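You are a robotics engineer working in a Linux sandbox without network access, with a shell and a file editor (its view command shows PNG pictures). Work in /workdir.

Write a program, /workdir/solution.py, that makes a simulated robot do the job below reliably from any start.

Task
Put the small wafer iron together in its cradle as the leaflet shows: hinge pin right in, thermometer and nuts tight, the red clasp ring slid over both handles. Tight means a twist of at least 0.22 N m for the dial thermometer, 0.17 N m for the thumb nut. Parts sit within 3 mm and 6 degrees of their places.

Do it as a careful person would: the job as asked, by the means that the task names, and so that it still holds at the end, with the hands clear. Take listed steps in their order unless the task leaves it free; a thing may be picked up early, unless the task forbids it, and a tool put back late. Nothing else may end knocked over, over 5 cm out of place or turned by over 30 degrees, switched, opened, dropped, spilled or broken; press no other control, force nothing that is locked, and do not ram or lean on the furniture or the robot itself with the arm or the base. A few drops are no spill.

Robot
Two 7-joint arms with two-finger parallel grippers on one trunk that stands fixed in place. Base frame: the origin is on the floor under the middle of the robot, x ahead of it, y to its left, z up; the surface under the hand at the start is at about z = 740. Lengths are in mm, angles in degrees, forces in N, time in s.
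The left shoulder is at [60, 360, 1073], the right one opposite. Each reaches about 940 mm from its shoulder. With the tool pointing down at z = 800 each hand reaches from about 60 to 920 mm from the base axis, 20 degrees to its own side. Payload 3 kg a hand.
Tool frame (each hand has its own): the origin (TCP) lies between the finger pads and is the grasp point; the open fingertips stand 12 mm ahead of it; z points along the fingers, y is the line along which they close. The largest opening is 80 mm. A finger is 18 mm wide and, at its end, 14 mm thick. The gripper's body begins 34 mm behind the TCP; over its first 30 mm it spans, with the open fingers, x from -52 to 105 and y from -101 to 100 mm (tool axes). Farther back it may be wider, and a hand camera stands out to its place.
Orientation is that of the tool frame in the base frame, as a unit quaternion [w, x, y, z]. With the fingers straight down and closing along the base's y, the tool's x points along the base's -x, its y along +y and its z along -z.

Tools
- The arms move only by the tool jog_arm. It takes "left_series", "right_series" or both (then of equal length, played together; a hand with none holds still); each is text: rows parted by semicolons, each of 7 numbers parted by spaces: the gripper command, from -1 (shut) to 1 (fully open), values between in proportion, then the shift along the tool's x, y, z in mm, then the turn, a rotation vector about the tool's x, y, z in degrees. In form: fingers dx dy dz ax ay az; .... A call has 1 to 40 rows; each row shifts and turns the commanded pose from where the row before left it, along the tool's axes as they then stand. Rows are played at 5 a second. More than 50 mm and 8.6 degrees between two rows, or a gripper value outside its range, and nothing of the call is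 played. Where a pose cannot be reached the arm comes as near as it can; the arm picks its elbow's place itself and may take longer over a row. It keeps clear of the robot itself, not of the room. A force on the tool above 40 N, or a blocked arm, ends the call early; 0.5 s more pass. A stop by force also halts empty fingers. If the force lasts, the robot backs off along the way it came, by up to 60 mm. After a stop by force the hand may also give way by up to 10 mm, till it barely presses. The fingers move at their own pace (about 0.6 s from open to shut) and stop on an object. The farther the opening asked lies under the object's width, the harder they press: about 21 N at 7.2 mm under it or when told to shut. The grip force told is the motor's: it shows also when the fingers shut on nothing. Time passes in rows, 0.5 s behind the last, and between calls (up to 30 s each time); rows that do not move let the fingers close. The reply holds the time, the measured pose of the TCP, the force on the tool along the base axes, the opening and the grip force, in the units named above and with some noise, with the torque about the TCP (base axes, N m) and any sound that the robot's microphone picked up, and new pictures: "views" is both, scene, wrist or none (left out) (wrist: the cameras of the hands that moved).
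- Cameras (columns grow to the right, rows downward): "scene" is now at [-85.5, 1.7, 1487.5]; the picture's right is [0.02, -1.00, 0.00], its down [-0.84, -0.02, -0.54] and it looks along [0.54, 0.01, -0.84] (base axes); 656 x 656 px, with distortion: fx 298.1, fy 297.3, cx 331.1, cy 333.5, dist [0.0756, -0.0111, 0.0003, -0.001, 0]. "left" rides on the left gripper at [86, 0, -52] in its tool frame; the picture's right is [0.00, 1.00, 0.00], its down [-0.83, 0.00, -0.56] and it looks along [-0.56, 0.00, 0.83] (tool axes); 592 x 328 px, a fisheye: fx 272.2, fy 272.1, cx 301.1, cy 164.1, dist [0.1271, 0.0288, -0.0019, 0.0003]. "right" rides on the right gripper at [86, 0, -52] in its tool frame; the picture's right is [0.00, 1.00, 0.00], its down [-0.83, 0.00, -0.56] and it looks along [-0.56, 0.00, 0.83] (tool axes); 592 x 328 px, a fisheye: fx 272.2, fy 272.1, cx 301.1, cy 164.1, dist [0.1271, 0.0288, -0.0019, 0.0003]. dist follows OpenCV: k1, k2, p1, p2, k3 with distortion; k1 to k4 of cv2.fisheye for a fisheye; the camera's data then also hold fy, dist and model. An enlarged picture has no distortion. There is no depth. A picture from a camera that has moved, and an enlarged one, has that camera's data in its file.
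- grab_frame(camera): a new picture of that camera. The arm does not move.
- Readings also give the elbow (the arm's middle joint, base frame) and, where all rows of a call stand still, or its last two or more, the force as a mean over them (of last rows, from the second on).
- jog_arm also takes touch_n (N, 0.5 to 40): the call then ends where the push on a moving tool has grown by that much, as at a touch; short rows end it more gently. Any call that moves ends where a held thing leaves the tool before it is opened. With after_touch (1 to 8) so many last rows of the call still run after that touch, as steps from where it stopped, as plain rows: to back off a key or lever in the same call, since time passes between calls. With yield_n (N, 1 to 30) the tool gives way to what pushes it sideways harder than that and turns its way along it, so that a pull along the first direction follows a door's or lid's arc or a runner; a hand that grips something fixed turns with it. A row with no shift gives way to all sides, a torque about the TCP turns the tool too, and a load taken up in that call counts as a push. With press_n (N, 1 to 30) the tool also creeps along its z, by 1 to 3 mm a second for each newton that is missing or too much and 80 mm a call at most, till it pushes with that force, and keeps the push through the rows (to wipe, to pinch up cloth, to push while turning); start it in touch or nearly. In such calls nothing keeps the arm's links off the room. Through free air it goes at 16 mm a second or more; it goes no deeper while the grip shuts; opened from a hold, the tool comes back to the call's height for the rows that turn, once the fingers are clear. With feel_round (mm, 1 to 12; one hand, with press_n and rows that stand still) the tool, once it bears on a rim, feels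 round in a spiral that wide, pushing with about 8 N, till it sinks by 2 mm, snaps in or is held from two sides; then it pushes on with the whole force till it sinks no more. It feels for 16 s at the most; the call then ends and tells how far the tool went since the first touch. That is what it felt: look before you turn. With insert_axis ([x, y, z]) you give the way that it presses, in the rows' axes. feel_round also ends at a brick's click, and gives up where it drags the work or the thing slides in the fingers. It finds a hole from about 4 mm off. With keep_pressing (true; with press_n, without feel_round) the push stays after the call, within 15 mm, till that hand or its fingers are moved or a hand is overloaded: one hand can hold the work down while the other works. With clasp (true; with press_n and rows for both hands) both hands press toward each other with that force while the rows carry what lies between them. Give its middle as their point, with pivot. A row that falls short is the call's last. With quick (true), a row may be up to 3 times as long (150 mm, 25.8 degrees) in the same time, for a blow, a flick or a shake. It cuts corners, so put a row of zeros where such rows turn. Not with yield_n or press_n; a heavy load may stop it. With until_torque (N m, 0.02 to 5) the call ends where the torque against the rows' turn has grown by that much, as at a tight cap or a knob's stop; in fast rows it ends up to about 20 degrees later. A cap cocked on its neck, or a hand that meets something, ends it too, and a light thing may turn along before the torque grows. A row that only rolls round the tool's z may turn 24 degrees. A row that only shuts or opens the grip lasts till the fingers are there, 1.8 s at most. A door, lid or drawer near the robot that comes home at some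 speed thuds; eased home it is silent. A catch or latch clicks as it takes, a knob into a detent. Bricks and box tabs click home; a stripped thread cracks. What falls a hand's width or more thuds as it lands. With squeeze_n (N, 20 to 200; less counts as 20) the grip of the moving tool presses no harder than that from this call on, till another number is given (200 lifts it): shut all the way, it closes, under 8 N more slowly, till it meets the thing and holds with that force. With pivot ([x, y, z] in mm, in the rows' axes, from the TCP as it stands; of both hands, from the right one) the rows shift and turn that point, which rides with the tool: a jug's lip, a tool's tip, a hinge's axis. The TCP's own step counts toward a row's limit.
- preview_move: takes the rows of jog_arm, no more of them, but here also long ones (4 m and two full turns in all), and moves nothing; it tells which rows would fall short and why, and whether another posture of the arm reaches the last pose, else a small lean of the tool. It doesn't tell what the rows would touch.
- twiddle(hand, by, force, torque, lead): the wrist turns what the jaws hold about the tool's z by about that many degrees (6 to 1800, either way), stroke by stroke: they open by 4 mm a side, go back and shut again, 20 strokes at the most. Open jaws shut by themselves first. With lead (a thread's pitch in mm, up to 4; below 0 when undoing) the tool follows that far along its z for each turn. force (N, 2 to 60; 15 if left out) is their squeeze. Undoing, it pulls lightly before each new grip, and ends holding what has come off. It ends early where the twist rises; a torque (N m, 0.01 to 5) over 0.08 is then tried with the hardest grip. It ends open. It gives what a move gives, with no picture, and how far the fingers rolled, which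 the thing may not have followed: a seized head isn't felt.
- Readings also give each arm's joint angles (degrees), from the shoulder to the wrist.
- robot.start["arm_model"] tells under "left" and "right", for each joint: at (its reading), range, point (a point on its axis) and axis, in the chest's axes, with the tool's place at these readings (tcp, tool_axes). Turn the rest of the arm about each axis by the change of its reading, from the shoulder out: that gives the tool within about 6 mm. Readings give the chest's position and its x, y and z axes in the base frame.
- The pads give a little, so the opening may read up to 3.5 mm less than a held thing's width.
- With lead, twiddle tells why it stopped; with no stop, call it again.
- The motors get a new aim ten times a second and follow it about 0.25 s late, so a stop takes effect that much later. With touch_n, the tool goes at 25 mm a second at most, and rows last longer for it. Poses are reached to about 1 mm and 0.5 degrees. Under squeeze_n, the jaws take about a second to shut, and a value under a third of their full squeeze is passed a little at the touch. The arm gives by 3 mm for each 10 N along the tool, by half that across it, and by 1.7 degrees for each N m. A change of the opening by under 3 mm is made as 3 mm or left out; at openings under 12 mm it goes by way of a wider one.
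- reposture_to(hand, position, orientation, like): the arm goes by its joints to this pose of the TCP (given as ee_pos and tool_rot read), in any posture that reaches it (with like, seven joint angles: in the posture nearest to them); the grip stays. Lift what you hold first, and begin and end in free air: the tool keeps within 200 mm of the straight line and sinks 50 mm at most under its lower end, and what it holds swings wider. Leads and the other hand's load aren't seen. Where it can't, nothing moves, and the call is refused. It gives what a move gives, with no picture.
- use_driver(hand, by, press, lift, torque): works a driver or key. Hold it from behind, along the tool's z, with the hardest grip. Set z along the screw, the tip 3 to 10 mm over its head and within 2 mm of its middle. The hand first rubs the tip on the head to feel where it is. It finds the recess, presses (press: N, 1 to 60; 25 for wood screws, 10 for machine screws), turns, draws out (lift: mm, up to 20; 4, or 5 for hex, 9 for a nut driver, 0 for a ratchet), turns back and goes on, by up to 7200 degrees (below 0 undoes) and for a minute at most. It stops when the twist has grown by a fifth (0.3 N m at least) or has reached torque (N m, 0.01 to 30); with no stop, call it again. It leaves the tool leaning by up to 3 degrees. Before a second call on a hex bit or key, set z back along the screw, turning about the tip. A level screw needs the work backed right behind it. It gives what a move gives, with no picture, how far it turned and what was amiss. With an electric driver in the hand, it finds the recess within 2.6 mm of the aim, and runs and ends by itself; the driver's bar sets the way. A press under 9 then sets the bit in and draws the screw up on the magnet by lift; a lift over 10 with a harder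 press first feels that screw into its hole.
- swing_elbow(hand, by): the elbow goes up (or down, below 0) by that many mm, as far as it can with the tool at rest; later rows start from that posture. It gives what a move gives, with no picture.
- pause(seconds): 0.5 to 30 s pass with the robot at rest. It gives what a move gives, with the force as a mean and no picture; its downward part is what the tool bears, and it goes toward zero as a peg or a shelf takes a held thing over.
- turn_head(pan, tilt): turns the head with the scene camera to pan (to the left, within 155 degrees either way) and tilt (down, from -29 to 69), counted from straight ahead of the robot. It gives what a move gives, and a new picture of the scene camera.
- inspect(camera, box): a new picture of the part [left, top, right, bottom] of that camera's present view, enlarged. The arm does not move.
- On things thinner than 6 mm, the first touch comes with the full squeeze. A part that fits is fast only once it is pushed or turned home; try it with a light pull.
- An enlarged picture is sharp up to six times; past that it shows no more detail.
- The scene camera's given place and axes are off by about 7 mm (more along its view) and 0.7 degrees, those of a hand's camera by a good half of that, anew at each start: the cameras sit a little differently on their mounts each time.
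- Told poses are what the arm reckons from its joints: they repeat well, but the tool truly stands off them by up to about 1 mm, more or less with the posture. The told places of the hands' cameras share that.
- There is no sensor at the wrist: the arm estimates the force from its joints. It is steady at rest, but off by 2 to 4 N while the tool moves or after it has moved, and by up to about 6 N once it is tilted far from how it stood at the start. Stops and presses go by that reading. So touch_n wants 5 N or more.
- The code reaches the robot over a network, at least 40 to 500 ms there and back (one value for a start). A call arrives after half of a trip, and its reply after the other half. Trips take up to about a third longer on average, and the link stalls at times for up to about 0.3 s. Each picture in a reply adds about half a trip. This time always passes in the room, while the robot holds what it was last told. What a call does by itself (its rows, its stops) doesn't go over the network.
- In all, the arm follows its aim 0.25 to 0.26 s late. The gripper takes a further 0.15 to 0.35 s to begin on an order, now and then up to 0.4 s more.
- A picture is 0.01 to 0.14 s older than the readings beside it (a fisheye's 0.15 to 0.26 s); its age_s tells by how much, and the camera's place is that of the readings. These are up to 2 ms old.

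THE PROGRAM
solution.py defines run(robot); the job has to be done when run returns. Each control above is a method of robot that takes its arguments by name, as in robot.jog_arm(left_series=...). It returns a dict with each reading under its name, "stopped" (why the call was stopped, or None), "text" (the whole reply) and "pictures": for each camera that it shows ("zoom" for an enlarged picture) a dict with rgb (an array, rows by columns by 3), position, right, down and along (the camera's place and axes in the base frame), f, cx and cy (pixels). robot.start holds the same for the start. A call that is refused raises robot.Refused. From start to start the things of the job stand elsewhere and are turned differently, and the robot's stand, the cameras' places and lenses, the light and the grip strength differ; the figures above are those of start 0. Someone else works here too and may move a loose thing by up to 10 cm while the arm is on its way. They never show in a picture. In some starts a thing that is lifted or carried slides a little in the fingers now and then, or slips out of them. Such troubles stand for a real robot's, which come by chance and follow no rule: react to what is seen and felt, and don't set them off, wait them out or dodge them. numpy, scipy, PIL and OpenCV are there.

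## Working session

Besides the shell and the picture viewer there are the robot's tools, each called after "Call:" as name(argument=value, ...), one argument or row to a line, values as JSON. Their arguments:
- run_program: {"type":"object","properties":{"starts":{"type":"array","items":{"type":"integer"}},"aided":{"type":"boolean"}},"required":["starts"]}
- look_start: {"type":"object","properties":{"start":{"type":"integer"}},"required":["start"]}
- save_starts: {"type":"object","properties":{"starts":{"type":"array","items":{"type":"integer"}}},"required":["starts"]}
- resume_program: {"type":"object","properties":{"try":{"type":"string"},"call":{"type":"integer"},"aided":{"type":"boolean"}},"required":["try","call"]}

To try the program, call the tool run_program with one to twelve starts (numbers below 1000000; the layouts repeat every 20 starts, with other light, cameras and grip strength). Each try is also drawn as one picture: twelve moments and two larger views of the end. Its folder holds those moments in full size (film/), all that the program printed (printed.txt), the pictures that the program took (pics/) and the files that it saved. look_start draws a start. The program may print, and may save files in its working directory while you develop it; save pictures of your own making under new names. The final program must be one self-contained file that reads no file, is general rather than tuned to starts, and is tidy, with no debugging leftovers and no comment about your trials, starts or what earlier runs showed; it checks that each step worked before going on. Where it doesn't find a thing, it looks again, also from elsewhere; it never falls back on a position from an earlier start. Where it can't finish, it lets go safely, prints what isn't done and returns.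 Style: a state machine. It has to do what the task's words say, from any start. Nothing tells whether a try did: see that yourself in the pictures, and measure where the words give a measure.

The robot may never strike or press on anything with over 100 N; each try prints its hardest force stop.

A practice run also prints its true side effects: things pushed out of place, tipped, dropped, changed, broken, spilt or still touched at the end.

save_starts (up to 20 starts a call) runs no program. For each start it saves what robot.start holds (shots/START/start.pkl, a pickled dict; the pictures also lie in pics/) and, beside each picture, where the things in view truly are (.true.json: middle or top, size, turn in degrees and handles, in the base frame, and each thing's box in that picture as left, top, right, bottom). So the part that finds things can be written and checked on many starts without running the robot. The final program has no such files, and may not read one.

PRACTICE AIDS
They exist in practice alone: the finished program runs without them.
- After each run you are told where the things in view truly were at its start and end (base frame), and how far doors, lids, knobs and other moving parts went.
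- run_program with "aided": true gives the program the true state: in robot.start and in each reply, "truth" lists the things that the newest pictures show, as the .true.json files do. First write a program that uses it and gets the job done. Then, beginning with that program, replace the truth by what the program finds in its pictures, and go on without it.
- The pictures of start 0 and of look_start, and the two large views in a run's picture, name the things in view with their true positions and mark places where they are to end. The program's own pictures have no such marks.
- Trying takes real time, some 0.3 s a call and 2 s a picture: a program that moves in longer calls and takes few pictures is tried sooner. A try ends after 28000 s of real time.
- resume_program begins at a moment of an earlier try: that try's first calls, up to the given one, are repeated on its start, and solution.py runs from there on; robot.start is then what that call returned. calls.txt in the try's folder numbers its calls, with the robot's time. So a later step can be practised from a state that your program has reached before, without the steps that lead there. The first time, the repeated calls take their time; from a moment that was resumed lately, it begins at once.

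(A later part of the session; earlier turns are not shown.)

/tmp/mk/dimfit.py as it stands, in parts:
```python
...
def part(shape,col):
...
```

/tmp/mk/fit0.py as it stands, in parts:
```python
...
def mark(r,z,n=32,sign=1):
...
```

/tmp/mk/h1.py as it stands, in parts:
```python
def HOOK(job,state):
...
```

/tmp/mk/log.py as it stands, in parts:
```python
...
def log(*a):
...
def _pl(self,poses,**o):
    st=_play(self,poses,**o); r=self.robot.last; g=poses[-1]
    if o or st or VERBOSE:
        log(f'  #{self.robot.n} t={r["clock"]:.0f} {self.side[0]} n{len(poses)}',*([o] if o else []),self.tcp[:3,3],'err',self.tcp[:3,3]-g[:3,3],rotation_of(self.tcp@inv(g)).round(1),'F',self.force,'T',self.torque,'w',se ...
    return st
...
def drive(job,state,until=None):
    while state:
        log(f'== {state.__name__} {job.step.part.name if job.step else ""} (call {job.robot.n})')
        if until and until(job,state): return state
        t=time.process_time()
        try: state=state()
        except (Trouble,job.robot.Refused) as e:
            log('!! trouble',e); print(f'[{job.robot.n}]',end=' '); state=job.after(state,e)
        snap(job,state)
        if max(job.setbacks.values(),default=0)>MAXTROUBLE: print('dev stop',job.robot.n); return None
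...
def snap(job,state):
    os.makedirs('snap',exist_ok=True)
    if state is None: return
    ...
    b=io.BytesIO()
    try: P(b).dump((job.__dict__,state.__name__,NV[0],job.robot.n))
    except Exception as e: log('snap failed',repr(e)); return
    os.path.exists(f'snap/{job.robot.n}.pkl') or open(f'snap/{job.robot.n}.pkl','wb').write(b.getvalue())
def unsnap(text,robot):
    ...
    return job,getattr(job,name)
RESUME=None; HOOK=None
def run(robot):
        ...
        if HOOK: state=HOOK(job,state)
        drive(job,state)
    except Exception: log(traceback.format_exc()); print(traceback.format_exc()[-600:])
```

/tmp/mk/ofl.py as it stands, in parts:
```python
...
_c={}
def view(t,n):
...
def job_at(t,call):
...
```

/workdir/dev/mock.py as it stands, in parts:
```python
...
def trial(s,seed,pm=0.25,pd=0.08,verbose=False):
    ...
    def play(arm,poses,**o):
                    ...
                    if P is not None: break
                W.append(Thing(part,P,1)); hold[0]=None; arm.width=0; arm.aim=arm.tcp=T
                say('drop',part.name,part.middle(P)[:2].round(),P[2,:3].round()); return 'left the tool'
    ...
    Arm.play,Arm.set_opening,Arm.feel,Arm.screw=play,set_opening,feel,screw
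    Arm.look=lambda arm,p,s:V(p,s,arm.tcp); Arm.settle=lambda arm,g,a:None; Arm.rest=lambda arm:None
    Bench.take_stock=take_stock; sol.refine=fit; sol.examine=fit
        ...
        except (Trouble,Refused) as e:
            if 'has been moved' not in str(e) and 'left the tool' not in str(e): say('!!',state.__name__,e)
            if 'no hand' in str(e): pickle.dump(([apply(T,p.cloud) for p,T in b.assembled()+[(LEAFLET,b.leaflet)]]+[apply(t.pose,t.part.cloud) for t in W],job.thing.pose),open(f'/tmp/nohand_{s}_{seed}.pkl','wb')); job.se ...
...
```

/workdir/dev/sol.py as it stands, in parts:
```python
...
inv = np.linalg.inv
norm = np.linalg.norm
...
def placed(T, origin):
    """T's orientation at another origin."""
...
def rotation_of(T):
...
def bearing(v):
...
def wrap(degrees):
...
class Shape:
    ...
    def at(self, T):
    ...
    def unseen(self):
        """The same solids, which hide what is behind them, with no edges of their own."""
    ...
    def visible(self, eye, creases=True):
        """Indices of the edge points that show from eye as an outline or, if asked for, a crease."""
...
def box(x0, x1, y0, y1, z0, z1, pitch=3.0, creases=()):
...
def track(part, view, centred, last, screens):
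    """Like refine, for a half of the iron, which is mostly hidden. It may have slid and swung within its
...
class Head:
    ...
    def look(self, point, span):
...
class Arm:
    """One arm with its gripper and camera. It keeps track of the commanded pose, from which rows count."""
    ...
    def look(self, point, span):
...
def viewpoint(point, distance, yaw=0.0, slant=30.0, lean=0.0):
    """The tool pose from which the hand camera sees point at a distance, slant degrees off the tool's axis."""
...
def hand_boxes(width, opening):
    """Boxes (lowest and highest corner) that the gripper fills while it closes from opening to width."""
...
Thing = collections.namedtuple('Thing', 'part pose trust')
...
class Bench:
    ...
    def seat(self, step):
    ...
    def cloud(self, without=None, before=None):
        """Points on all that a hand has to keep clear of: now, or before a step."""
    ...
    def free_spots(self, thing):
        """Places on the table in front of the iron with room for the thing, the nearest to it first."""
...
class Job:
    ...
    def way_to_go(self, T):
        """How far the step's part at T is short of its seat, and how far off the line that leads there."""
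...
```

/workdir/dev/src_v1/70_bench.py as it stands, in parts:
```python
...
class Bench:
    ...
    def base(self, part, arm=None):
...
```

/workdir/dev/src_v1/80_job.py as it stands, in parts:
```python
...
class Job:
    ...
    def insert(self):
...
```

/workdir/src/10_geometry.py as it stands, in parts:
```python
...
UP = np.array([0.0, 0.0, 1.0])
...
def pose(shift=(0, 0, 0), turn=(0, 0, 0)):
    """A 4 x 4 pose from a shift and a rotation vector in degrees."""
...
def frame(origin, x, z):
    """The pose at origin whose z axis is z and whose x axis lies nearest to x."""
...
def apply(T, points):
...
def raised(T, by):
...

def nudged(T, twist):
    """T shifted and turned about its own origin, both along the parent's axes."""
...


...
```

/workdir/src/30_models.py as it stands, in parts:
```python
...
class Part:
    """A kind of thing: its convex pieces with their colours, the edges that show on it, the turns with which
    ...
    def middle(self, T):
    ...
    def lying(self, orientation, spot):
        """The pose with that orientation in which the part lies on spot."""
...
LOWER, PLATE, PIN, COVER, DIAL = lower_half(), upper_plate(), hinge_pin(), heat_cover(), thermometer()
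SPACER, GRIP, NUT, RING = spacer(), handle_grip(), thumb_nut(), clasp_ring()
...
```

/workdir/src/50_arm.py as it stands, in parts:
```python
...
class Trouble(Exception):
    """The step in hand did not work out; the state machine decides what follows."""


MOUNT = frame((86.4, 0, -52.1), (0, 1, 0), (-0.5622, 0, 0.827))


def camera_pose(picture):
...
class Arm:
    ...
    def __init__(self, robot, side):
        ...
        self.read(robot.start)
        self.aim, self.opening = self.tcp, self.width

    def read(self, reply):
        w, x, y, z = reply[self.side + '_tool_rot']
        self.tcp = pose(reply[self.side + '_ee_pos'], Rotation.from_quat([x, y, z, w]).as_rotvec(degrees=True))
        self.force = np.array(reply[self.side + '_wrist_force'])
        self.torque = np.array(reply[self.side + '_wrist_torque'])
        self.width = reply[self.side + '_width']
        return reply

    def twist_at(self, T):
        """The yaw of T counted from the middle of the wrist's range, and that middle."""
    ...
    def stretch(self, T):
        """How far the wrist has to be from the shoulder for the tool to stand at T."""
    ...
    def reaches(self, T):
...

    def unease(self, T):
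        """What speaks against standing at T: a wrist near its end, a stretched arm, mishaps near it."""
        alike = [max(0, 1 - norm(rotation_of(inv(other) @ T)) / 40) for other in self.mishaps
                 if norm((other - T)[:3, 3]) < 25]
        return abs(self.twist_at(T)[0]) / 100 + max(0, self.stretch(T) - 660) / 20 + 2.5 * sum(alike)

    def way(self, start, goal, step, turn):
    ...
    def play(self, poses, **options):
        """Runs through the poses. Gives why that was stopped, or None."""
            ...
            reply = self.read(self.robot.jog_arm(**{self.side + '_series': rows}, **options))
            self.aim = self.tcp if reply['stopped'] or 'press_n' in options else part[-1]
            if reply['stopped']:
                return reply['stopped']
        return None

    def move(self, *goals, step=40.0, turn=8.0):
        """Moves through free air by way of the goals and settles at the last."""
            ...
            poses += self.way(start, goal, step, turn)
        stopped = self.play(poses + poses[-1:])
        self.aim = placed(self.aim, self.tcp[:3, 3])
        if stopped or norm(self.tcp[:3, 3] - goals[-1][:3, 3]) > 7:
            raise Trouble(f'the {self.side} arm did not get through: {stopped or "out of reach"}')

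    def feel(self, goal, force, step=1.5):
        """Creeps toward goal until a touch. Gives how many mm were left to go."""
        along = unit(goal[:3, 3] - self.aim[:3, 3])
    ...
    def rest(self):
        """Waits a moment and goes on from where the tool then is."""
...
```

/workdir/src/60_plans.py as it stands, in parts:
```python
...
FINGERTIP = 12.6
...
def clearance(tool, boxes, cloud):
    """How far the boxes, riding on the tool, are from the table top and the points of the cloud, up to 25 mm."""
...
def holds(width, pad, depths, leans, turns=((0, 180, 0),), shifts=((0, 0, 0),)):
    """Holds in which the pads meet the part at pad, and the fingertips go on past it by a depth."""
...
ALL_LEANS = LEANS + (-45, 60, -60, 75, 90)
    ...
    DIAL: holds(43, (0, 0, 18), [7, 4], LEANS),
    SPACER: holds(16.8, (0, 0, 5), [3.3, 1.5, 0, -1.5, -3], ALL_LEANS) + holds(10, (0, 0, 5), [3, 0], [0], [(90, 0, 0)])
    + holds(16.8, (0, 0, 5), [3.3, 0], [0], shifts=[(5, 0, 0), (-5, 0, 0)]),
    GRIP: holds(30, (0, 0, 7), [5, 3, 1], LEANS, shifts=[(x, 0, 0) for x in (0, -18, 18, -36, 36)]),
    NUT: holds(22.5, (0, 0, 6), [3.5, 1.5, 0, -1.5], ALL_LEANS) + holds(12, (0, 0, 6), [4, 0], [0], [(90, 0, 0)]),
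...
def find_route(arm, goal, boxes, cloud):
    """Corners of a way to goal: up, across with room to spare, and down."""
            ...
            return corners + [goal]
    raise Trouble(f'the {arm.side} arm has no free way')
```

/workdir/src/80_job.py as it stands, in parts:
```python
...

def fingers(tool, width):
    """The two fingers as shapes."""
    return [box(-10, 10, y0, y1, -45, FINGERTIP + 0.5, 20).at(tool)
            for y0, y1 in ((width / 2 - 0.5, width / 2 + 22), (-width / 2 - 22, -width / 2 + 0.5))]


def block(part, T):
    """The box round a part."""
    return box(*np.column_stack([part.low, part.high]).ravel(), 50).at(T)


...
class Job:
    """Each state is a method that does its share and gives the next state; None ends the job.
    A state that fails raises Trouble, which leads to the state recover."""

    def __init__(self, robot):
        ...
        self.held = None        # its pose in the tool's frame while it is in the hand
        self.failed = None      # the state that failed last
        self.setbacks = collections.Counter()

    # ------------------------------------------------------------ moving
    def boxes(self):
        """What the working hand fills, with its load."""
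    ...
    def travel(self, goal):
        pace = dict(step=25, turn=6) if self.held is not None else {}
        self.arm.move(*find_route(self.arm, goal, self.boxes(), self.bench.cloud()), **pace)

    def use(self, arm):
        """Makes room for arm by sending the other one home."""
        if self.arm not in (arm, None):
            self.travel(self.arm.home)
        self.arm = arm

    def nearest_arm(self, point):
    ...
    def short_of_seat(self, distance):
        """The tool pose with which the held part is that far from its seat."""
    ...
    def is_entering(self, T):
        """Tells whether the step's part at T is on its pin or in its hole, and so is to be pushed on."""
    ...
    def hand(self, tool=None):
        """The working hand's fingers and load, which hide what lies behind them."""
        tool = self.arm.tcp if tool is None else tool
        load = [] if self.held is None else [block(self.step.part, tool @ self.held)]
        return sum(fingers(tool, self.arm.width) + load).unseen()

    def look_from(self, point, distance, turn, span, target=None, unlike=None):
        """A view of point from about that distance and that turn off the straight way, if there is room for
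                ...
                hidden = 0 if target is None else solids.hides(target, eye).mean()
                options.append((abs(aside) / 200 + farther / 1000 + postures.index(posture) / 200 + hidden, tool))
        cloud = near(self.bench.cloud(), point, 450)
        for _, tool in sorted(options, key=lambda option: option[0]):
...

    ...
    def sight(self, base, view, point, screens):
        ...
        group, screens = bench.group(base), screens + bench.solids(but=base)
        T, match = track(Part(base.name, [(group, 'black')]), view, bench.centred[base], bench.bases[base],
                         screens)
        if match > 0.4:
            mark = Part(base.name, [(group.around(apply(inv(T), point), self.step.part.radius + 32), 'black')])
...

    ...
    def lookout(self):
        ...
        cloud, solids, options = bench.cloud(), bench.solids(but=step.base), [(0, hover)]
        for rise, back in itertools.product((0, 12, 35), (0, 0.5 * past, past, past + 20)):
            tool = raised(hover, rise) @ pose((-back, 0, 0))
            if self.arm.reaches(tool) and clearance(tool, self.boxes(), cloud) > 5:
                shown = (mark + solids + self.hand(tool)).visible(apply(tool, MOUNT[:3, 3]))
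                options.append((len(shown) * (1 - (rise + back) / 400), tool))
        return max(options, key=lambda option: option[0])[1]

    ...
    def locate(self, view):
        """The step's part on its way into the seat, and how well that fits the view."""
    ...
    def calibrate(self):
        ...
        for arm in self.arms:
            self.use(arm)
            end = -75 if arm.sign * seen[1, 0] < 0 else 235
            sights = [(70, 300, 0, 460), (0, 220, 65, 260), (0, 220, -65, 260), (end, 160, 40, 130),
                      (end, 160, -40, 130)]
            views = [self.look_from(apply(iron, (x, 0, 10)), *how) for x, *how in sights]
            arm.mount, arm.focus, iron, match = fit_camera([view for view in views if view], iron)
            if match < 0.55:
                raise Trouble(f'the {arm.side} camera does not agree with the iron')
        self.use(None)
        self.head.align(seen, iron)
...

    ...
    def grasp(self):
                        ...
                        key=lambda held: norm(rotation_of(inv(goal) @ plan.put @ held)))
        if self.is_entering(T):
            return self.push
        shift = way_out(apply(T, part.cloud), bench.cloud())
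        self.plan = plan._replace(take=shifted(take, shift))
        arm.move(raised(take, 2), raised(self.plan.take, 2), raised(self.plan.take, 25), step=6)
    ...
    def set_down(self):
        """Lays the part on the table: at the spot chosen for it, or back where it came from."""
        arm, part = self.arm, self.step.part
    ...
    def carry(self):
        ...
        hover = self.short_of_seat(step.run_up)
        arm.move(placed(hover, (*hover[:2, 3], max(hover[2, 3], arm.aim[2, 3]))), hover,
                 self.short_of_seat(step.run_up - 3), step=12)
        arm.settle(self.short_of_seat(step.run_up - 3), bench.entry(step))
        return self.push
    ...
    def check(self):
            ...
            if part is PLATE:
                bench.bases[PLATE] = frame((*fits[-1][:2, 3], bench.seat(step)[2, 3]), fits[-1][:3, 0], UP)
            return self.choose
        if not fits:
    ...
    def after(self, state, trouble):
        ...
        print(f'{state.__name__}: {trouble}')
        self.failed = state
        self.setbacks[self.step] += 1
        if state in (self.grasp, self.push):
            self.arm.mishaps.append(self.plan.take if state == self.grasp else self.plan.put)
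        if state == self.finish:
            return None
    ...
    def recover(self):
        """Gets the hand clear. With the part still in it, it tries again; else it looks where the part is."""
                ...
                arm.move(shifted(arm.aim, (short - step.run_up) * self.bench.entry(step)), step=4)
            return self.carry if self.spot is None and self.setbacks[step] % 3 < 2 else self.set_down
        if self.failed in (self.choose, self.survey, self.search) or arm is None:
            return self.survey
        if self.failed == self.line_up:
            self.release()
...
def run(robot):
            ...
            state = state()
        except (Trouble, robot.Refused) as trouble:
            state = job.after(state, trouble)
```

```bash
cd /workdir; python3 - <<'EOF'
def sub(p,pairs):
    s=open(p).read()
    for a,b in pairs:
        assert s.count(a)==1,(p,a,s.count(a))
        s=s.replace(a,b)
    open(p,'w').write(s)
sub('src/50_arm.py',[
('''    """The step in hand did not work out; the state machine decides what follows."""
''','''    """The step in hand did not work out; the state machine decides what follows."""


class Blocked(Trouble):
    """An arm did not get where it was sent."""
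'''),
('''        self.aim, self.opening = self.tcp, self.width

    def read(''','''        self.aim, self.opening, self.easy = self.tcp, self.width, self.joints

    def read('''),
('''        self.force = np.array(reply[self.side + '_wrist_force'])
        self.torque = np.array(reply[self.side + '_wrist_torque'])
        self.width = reply[self.side + '_width']
''','''        self.width, self.joints = reply[self.side + '_width'], list(reply[self.side + '_joint angles'])
'''),
('''    def unease(self, T):
        """What speaks against standing at T: a wrist near its end, a stretched arm, mishaps near it."""
        alike = [max(0, 1 - norm(rotation_of(inv(other) @ T)) / 40) for other in self.mishaps
                 if norm((other - T)[:3, 3]) < 25]
        return abs(self.twist_at(T)[0]) / 100 + max(0, self.stretch(T) - 660) / 20 + 2.5 * sum(alike)
''','''    def mishaps_near(self, T):
        return sum(max(0, 1 - norm(rotation_of(inv(other) @ T)) / 40) for other in self.mishaps
                   if norm((other - T)[:3, 3]) < 25)

    def unease(self, T):
        """What speaks against standing at T: a wrist near its end, a stretched arm, mishaps near it."""
        return abs(self.twist_at(T)[0]) / 100 + max(0, self.stretch(T) - 660) / 20 + 2.5 * self.mishaps_near(T)

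    def wound_up(self):
        """The first and third joint can run toward their ends, against each other, as the upper arm passes upright."""
        return max(abs(self.joints[0]), abs(self.joints[2])) > 115

    def unwind(self):
        """Takes an easy posture again, with the tool at home."""
        x, y, z, w = Rotation.from_matrix(self.home[:3, :3]).as_quat().tolist()
        self.robot.reposture_to(hand=self.side, position=self.home[:3, 3].tolist(), orientation=[w, x, y, z],
                                like=self.easy)
        self.rest()
'''),
('''            self.aim = self.tcp if reply['stopped'] or 'press_n' in options else part[-1]
            if reply['stopped']:
                return reply['stopped']
''','''            stopped = reply['stopped'] or ('out of reach' if 'out of reach' in reply['text'] else None)
            self.aim = self.tcp if stopped or 'press_n' in options else part[-1]
            if stopped:
                return stopped
'''),
('''        stopped = self.play(poses + poses[-1:])
        self.aim = placed(self.aim, self.tcp[:3, 3])
        if stopped or norm(self.tcp[:3, 3] - goals[-1][:3, 3]) > 7:
            raise Trouble(f'the {self.side} arm did not get through: {stopped or "out of reach"}')
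''','''        stopped = self.play(poses + poses[-1:])
        if not stopped and norm((self.tcp - self.aim)[:3, 3]) > 2.5:
            self.read(self.robot.pause(seconds=0.5))
        self.aim = placed(self.aim, self.tcp[:3, 3])
        if stopped or norm((self.tcp - goals[-1])[:3, 3]) > 8:
            raise Blocked(f'the {self.side} arm did not get through: {stopped or "it fell short"}')
'''),
])
sub('src/60_plans.py',[
("    raise Trouble(f'the {arm.side} arm has no free way')","    raise Blocked(f'the {arm.side} arm has no free way')"),
('''    SPACER: holds(16.8, (0, 0, 5), [3.3, 1.5, 0, -1.5, -3], ALL_LEANS) + holds(10, (0, 0, 5), [3, 0], [0], [(90, 0, 0)])
''','''    SPACER: holds(16.8, (0, 0, 5), [3.3, 1.5, 0, -1.5, -3], ALL_LEANS)
    + holds(10, (0, 0, 5), [3, 0], [0], [(90, 0, 0)])
'''),
])
sub('src/80_job.py',[
('''def fingers(tool, width):
    """The two fingers as shapes."""
    return [box(-10, 10, y0, y1, -45, FINGERTIP + 0.5, 20).at(tool)
            for y0, y1 in ((width / 2 - 0.5, width / 2 + 22), (-width / 2 - 22, -width / 2 + 0.5))]


def block(part, T):
    """The box round a part."""
    return box(*np.column_stack([part.low, part.high]).ravel(), 50).at(T)
''','''def fingers(tool, width):
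    """The two fingers as shapes."""
    return [box(-10, 10, y0, y1, -45, FINGERTIP + 0.5, 20).at(tool)
            for y0, y1 in ((width / 2 - 0.5, width / 2 + 22), (-width / 2 - 22, -width / 2 + 0.5))]


PALM = box(-35, 27, -104, 104, -110, -36.5, 100)
'''),
('''        self.failed = None      # the state that failed last
''','''        self.failed = None      # the state that failed last
        self.blocked = False    # whether that was for the arm alone
'''),
('''        self.arm.move(*find_route(self.arm, goal, self.boxes(), self.bench.cloud()), **pace)

    def use(self, arm):
        """Makes room for arm by sending the other one home."""
        if self.arm not in (arm, None):
            self.travel(self.arm.home)
        self.arm = arm
''','''        self.arm.goal = goal
        self.arm.move(*find_route(self.arm, goal, self.boxes(), self.bench.cloud()), **pace)

    def use(self, arm):
        """Makes room for arm by sending the other one home. One that is wound up goes there too."""
        if self.arm is not None and (self.arm is not arm or self.arm.wound_up()):
            self.travel(self.arm.home)
            if self.arm.wound_up():
                self.arm.unwind()
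        self.arm = arm
'''),
('''        """The working hand's fingers and load, which hide what lies behind them."""
        tool = self.arm.tcp if tool is None else tool
        load = [] if self.held is None else [block(self.step.part, tool @ self.held)]
        return sum(fingers(tool, self.arm.width) + load).unseen()
''','''        """The working hand and its load, which hide what lies behind them."""
        tool = self.arm.tcp if tool is None else tool
        load = [] if self.held is None else [self.step.part.solid.at(tool @ self.held)]
        return sum(fingers(tool, self.arm.width) + [PALM.at(tool)] + load).unseen()
'''),
('''                options.append((abs(aside) / 200 + farther / 1000 + postures.index(posture) / 200 + hidden, tool))
''','''                price = abs(aside) / 200 + farther / 1000 + postures.index(posture) / 200
                options.append((price + hidden + arm.mishaps_near(tool), tool))
'''),
('''        T, match = track(Part(base.name, [(group, 'black')]), view, bench.centred[base], bench.bases[base],
                         screens)
''','''        T, match = track(Part(base.name, [(group, 'black')]), view, bench.centred[base], bench.bases[base], screens)
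'''),
])
EOF
grep -n "block(" src/*.py; python3 - <<'EOF'
import sys; sys.path.insert(0,'/workdir/dev')
from ofl import *
for P in (PLATE,PIN,COVER,DIAL,SPACER,GRIP,NUT,RING): print(P.name,len(P.solid.solids))
EOF
```

```text
upper plate 9
hinge pin 3
heat cover 4
thermometer 3
spacer 1
handle grip 2
thumb nut 2
clasp ring 4
```

```bash
cd /workdir; cat > dev/ed.py <<'EOF'
def sub(p,pairs):
    p='/workdir/src/'+p; s=open(p).read()
    for a,b in pairs:
        assert s.count(a)==1,(p,a,s.count(a))
        s=s.replace(a,b)
    open(p,'w').write(s)
def between(p,a,b,new):
    p='/workdir/src/'+p; s=open(p).read(); i=s.index(a); j=s.index(b,i)
    open(p,'w').write(s[:i]+new+s[j:])
EOF
cd dev; python3 - <<'EOF'
from ed import *
sub('50_arm.py',[
('''class Blocked(Trouble):
    """An arm did not get where it was sent."""
''','''class Blocked(Trouble):
    """An arm did not get to the pose that it was sent to."""

    def __init__(self, arm, goal, why):
        super().__init__(f'the {arm.side} arm did not get through: {why}')
        arm.mishaps.append(goal)
'''),
('''        if stopped or norm((self.tcp - goals[-1])[:3, 3]) > 8:
            raise Blocked(f'the {self.side} arm did not get through: {stopped or "it fell short"}')
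''','''        if stopped and 'left the tool' in stopped:
            raise Trouble('the part has slipped out of the fingers')
        if stopped or norm((self.tcp - goals[-1])[:3, 3]) > 8:
            raise Blocked(self, goals[-1], stopped or 'it fell short')
'''),
])
sub('60_plans.py',[("raise Blocked(f'the {arm.side} arm has no free way')","raise Blocked(arm, goal, 'there is no free way')")])
sub('80_job.py',[("        self.arm.goal = goal\n",""),
('''        for rise, back in itertools.product((0, 12, 35), (0, 0.5 * past, past, past + 20)):
            tool = raised(hover, rise) @ pose((-back, 0, 0))
            if self.arm.reaches(tool) and clearance(tool, self.boxes(), cloud) > 5:
                shown = (mark + solids + self.hand(tool)).visible(apply(tool, MOUNT[:3, 3]))
                options.append((len(shown) * (1 - (rise + back) / 400), tool))
''','''        for rise, back in itertools.product((0, 12, 35), (0, 0.5 * past, past, past + 20, past + 50, past + 80)):
            tool = raised(hover, rise) @ pose((-back, 0, 0))
            way = np.linspace(tool, above(hover, tool), 5)
            if self.arm.reaches(tool) and all(clearance(T, self.boxes(), cloud) > 5 for T in way):
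                shown = (mark + solids + self.hand(tool)).visible(apply(tool, MOUNT[:3, 3]))
                _, down, depth = apply(inv(tool @ MOUNT), mark.points[shown]).T
                options.append((np.sum(abs(down) < 0.6 * depth) * (1 - (rise + back) / 400), tool))
'''),
('''        arm.move(placed(hover, (*hover[:2, 3], max(hover[2, 3], arm.aim[2, 3]))), hover,
                 self.short_of_seat(step.run_up - 3), step=12)
''','''        arm.move(above(hover, arm.aim), hover, self.short_of_seat(step.run_up - 3), step=12)
'''),
('''        if self.is_entering(T):
            return self.push
''','''        if self.is_entering(T):
            self.plan = plan._replace(take=part.lying(T, bench.free_spots(self.thing)[0]) @ inv(T) @ take)
            return self.push
'''),
('''        """Lays the part on the table: at the spot chosen for it, or back where it came from."""''',
 '''        """Lays the part on the table: at the spot chosen for it, or else where the plan has it come from."""'''),
('''        if state in (self.grasp, self.push):
            self.arm.mishaps.append(self.plan.take if state == self.grasp else self.plan.put)
''','''        if state == self.grasp:
            self.arm.mishaps.append(self.plan.take)
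        if state == self.push or state == self.carry and self.blocked:
            self.arm.mishaps.append(self.plan.put)
'''),
('''        self.failed = state
''','''        self.failed, self.blocked = state, isinstance(trouble, Blocked)
'''),
('''            return self.carry if self.spot is None and self.setbacks[step] % 3 < 2 else self.set_down
        if self.failed in (self.choose, self.survey, self.search) or arm is None:
            return self.survey
''','''            self.use(arm)
            return self.carry if self.spot is None and self.setbacks[step] % 3 < 2 else self.set_down
        if self.blocked and self.failed in (self.choose, self.measure, self.review, self.check):
            self.use(arm)
            return self.review if self.failed in (self.review, self.check) else self.choose
        if self.failed in (self.choose, self.survey, self.search, self.recover) or arm is None:
            self.held = None
            return self.survey
'''),
('''        except (Trouble, robot.Refused) as trouble:
''','''        except Exception as trouble:    # whatever it is, the hands have to end up safe
'''),
('''    A state that fails raises Trouble, which leads to the state recover."""''','''    A state that fails raises an exception, as a rule Trouble, which leads to the state recover."""'''),
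('''                bench.bases[PLATE] = frame((*fits[-1][:2, 3], bench.seat(step)[2, 3]), fits[-1][:3, 0], UP)
''','''                bench.bases[PLATE] = frame((*fits[-1][:2, 3], bench.seat(step)[2, 3]), fits[-1][:3, 0], UP)
'''),
])
sub('10_geometry.py',[('''def nudged(T, twist):''','''def above(T, other):
    """T, raised if need be to the other pose's level."""
    return raised(T, max(0, other[2, 3] - T[2, 3]))


def nudged(T, twist):''')])
EOF
cd ..; sed -n '/def finish/,$p' src/80_job.py
```

```text
    def finish(self):
        """Lays down what is still in the hand, takes the hands clear and tells what is not done."""
        if self.held is not None:
            with contextlib.suppress(Trouble, self.robot.Refused):
                self.spot = None
                self.set_down()
        steps = self.bench.steps if self.bench else leaflet_steps()
        undone = [step.part.name for step in steps if not step.done]
        print('Not done: ' + ', '.join(undone) if undone else 'The wafer iron is put together.')
        self.use(None)
        return None


def run(robot):
    job = Job(robot)
    state = job.find_iron
    while state:
        try:
            state = state()
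        except Exception as trouble:    # whatever it is, the hands have to end up safe
            state = job.after(state, trouble)
```

```bash
cd /workdir/dev; python3 - <<'EOF'
from ed import *
sub('80_job.py',[
('''            views = [self.look_from(apply(iron, (x, 0, 10)), *how) for x, *how in sights]
''','''            views = [self.look_from(apply(iron, (x, 0, 10)), distance, turn + wrap(130 * self.setbacks[None]) / 6, span)
                     for x, distance, turn, span in sights]
''')])
s=open('log.py').read()
s=s.replace("'F',self.force,'T',self.torque,'w'","'F',np.array(r[self.side+'_wrist_force']),'J',np.round(self.joints).astype(int),'w'")
s=s.replace("except (Trouble,job.robot.Refused) as e:\n            log('!! trouble',e);","except Exception as e:\n            log('!! trouble',e if isinstance(e,(Trouble,job.robot.Refused)) else traceback.format_exc()); isinstance(e,Trouble) or print('EXC',repr(e));")
s=s.replace("        drive(job,state)\n","        drive(job,state)\n        if POST and job.bench and all(st.done for st in job.bench.steps): post(job)\n")
s=s.replace("RESUME=None; HOOK=None","""RESUME=None; HOOK=None; POST=True
def post(job):
    b=job.bench; job.step=b.steps[-1]; p=RING.middle(b.seat(job.step)); job.use(job.arms[1]); log('== post')
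    for lean in (-35,-25,-15):
        tool=viewpoint(p,140,bearing(b.bases[PLATE][:3,1]),42,lean)
        if job.arm.reaches(tool) and clearance(tool,hand_boxes(0,80),b.cloud())>10:
            job.travel(tool); v=job.arm.look(p,60); job.locate(v); break
    job.use(None)""")
open('log.py','w').write(s)
s=open('mock.py').read()
s=s.replace("                W.append(Thing(part,P,1)); hold[0]=None","                if P is None: continue\n                W.append(Thing(part,P,1)); hold[0]=None")
s=s.replace("Arm.rest=lambda arm:None","Arm.rest=lambda arm:None; Arm.wound_up=lambda arm:False")
s=s.replace("if 'has been moved' not in str(e) and 'left the tool' not in str(e)","if 'has been moved' not in str(e) and 'slipped out' not in str(e)")
open('mock.py','w').write(s)
EOF
cd ..; dev/build.sh log.py; sed -n 1,30p dev/p1.py; (timeout 550 python3 dev/mock.py 0 $(seq 0 9) > /tmp/a.txt 2>&1 & timeout 550 python3 dev/mock.py 0 $(seq 10 19) > /tmp/b.txt 2>&1; wait); cat /tmp/a.txt /tmp/b.txt | cut -c1-260
```

```text
import sys,json; sys.path.insert(0,'/workdir/dev')
from ofl import *
NAMES={'upper baking plate':PLATE,'hinge pin':PIN,'clasp ring':RING,'heat spacer':SPACER,'thumb nut':NUT,'iron parts board':BOARD,'heat cover':COVER,'handle grip':GRIP,'dial thermometer':DIAL}
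def truth_job(s):
    T=json.load(open(f'/workdir/shots/{s}/pics/000_scene.true.json'))['things']
    class R: start=pickle.load(open(f'/workdir/shots/{s}/start.pkl','rb'))
    job=Job(R); g={t['name']:t for t in T}
    c=g['small iron lower half']['centre']; iron=pose((c[0],c[1]+81,TABLE+CRADLE_HEIGHT),(0,0,-90))
    l=g.get('leaflet',dict(centre=[c[0]+240,c[1],0],yaw=-90)); L=pose((0,0,0),(0,0,l['yaw']+90)); L=placed(L,np.r_[l['centre'][:2],TABLE]-L[:3,0]*96)
    job.bench=b=Bench(iron,L)
    for t in T:
        p=NAMES.get(t['name'])
        if not p: continue
        R0=pose(turn=(0,0,t['yaw']))
        if p is PLATE: R0=R0
        if p is PIN: R0=pose(turn=(0,0,t['yaw']+90))@p.rests[0]
        if p is RING: R0=R0@(p.rests[1] if t['tilt']<45 else p.rests[0])
        P=p.lying(R0,np.r_[t['centre'][:2],max(740,t['foot_top_z'][0])])
        if p in(NUT,SPACER) and t['tilt']>5:
            B=[x for x in T if x['name']=='iron parts board'][0]; BT=pose((*B['centre'][:2],740),(0,0,B['yaw']))
            q=apply(inv(BT),t['centre']); k=np.argmax(abs(q[:2])-BOARD.high[:2]); out=BT[:3,k]*np.sign(q[k])
            P=pose(turn=np.cross(UP,out)*t['tilt']); P=shifted(P,np.array(t['centre'])-p.middle(P))
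        b.things.append(Thing(p,steadied(p,P) if p is not BOARD else P,1.0))
    for a in job.arms: a.aim=a.tcp=a.home
    return job
if __name__=='__main__':
  for s in map(int,sys.argv[1:]):
    job=truth_job(s); b=job.bench; out=[]
    for step in b.steps:
        t0=time.time()
0 0 OK 14s 
1 0 OK 17s relay spacer 1 16.8 (array([392., -44.]), array([0., 0., 1.]))
2 0 OK 15s 
3 0 OK 12s 
4 0 OK 15s 
5 0 OK 12s relay handle grip 1 30 (array([492.,  -4.]), array([0., 0., 1.]))
6 0 OK 12s relay thermometer 1 43 (array([582.,  16.]), array([0., 0., 1.]))
7 0 OK 12s relay thermometer 2 43 (array([622., -64.]), array([0., 0., 1.]))
8 0 OK 19s relay spacer 1 16.8 (array([422.,  36.]), array([0., 0., 1.])); relay handle grip 3 30 (array([422., 486.]), array([0., 0., 1.]))
9 0 OK 16s relay spacer 1 16.8 (array([522.,  36.]), array([0., 0., 1.]))
10 0 OK 17s relay clasp ring 8 23.6 (array([492.,  -4.]), array([-1. ,  0. , -0.2]))
11 0 OK 24s relay spacer 3 16.8 (array([582.,  16.]), array([0., 0., 1.])); relay spacer 2 16.8 (array([622.,  76.]), array([0., 0., 1.])); relay clasp ring 8 23.6 (array([542., -14.]), array([-1. ,  0. , -0.2]))
12 0 OK 18s relay spacer 3 16.8 (array([382., -14.]), array([0., 0., 1.]))
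13 0 OK 12s relay thermometer 0 43 (array([572., -14.]), array([0., 0., 1.]))
14 0 OK 14s 
15 0 OK 12s 
16 0 OK 12s 
17 0 OK 12s 
18 0 OK 16s relay spacer 1 16.8 (array([522., -14.]), array([0., 0., 1.]))
19 0 OK 15s relay spacer 1 16.8 (array([432., -14.]), array([0., 0., 1.]))
```

```bash
cd /workdir; cat > dev/c9.py <<'EOF'
# locate regression: part name
import sys; sys.path.insert(0,'/workdir/dev')
from ofl import *
import ofl,glob,os,sol,copy,re
name=sys.argv[1]
for t in sorted(os.path.basename(p) for p in glob.glob('runs/0[23][90]_start*')):
    L=open(f'runs/{t}/log.txt').read()
    for m in list(re.finditer(r'== check %s \(call (\d+)\)\n +track [a-z ]* \[(\d+)\].*?\] ([\d.]+) [\d.]+s\n(?:.*\n){0,2}? +best .*\] ([\d.]+) of .*\] (\[.*\])'%name,L))[:1]:
        try: j=job_at(t,int(m[1]))
        except Exception as e: continue
        if j.step.part.name!=name: continue
        v=view(t,int(m[2])); j.arm.tcp=v.tool; j.held=None
        tr=sol.track; got=[]
        def trk(*a): r=tr(*a); got.append(r[1]); return r
        sol.track=trk; T,q=j.locate(v); sol.track=tr
        print(t,m[2],'old',m[3],m[4],m[5],'new',round(got[0],2),round(q,2),np.round(j.way_to_go(T),1))
    ofl._c.pop(t,None)
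EOF
python3 dev/c9.py thermometer; python3 dev/c9.py "handle grip"
```

```text
Traceback (most recent call last):
  File "/workdir/dev/c9.py", line 15, in <module>
    sol.track=trk; T,q=j.locate(v); sol.track=tr
                       ~~~~~~~~^^^
  File "/workdir/dev/sol.py", line 1376, in locate
    if not self.sight(step.base, view, part.middle(seat), self.hand() + part.solid.at(seat)):
           ~~~~~~~~~~^^^^^^^^^^^^^^^^^^^^^^^^^^^^^^^^^^^^^^^^^^^^^^^^^^^^^^^^^^^^^^^^^^^^^^^
  File "/workdir/dev/sol.py", line 1325, in sight
    T, match = track(Part(base.name, [(group, 'black')]), view, bench.centred[base], bench.bases[base], screens)
                                                                ^^^^^^^^^^^^^
AttributeError: 'Bench' object has no attribute 'centred'
Traceback (most recent call last):
  File "/workdir/dev/c9.py", line 15, in <module>
    sol.track=trk; T,q=j.locate(v); sol.track=tr
                       ~~~~~~~~^^^
  File "/workdir/dev/sol.py", line 1376, in locate
    if not self.sight(step.base, view, part.middle(seat), self.hand() + part.solid.at(seat)):
           ~~~~~~~~~~^^^^^^^^^^^^^^^^^^^^^^^^^^^^^^^^^^^^^^^^^^^^^^^^^^^^^^^^^^^^^^^^^^^^^^^
  File "/workdir/dev/sol.py", line 1325, in sight
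    T, match = track(Part(base.name, [(group, 'black')]), view, bench.centred[base], bench.bases[base], screens)
                                                                ^^^^^^^^^^^^^
AttributeError: 'Bench' object has no attribute 'centred'
```

```bash
cd /workdir; sed -i "s/0\[23\]\[90\]_start/03[0-9]_start/" dev/c9.py; python3 dev/c9.py thermometer; python3 dev/c9.py "handle grip"
```

```text
030_start52 51 old 0.54 0.76 [0.3 0.5] new 0.62 0.77 [0.7 0.2]
030_start53 48 old 0.42 0.76 [0.9 0.5] new 0.5 0.79 [1.  0.4]
030_start54 48 old 0.67 0.83 [-0.5  0.3] new 0.75 0.8 [-0.   0.6]
030_start55 44 old 0.53 0.74 [0.2 0.3] new 0.62 0.77 [0.6 0.2]
030_start56 47 old 0.52 0.81 [-0.   0.2] new 0.58 0.82 [0.4 0.3]
030_start57 58 old 0.56 0.83 [0.1 0.5] new 0.53 0.82 [0.5 0.3]
030_start58 52 old 0.6 0.79 [0.5 0.3] new 0.61 0.77 [0.8 0.2]
030_start59 48 old 0.7 0.85 [-0.2  0.4] new 0.75 0.81 [0.2 0.4]
030_start67 58 old 0.63 0.79 [0.  0.4] new 0.74 0.8 [0.4 0.5]
030_start70 51 old 0.56 0.77 [0.1 0.5] new 0.62 0.77 [0.5 0.3]
030_start52 73 old 0.47 0.8 [1.  0.4] new 0.74 0.8 [1.  0.3]
030_start53 70 old 0.48 0.82 [1.  0.6] new 0.73 0.82 [0.9 0.6]
030_start54 75 old 0.53 0.81 [0.4 1. ] new 0.74 0.82 [0.5 0.9]
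030_start55 66 old 0.47 0.74 [1.  0.3] new 0.71 0.73 [1.5 0.3]
030_start56 69 old 0.5 0.79 [0.5 0.8] new 0.75 0.78 [0.5 0.8]
030_start57 82 old 0.54 0.82 [1.4 0.2] new 0.78 0.81 [1.2 0.4]
030_start59 70 old 0.47 0.8 [0.3 0.6] new 0.7 0.72 [1.  1.2]
030_start67 80 old 0.47 0.81 [0.4 0.7] new 0.68 0.79 [0.4 0.6]
030_start70 73 old 0.47 0.82 [1.1 0.2] new 0.78 0.82 [1.  0.2]
```

```bash
cd /workdir; ls; wc -l src/*.py solution.py; cat dev/build.sh; ls runs | tail -20
```

```text
dev
pics
runs
shots
solution.py
src
start0
   108 src/10_geometry.py
   116 src/20_shapes.py
   157 src/30_models.py
   273 src/40_views.py
   202 src/50_arm.py
   175 src/60_plans.py
   113 src/70_bench.py
   593 src/80_job.py
  1878 solution.py
  3615 total
#!/bin/bash
# usage: build.sh [extra files appended]
cd /workdir; cat src/*.py > solution.py; for f in "$@"; do echo >> solution.py; cat dev/$f >> solution.py; done
cat src/*.py > dev/sol.py
python3 -c "import ast;ast.parse(open('/workdir/solution.py').read())"
029_start44
029_start45
029_start46
029_start47
029_start48
029_start49
029_start50
029_start51
030_start52
030_start53
030_start54
030_start55
030_start56
030_start57
030_start58
030_start59
030_start66
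030_start67
030_start70
030_start71
```

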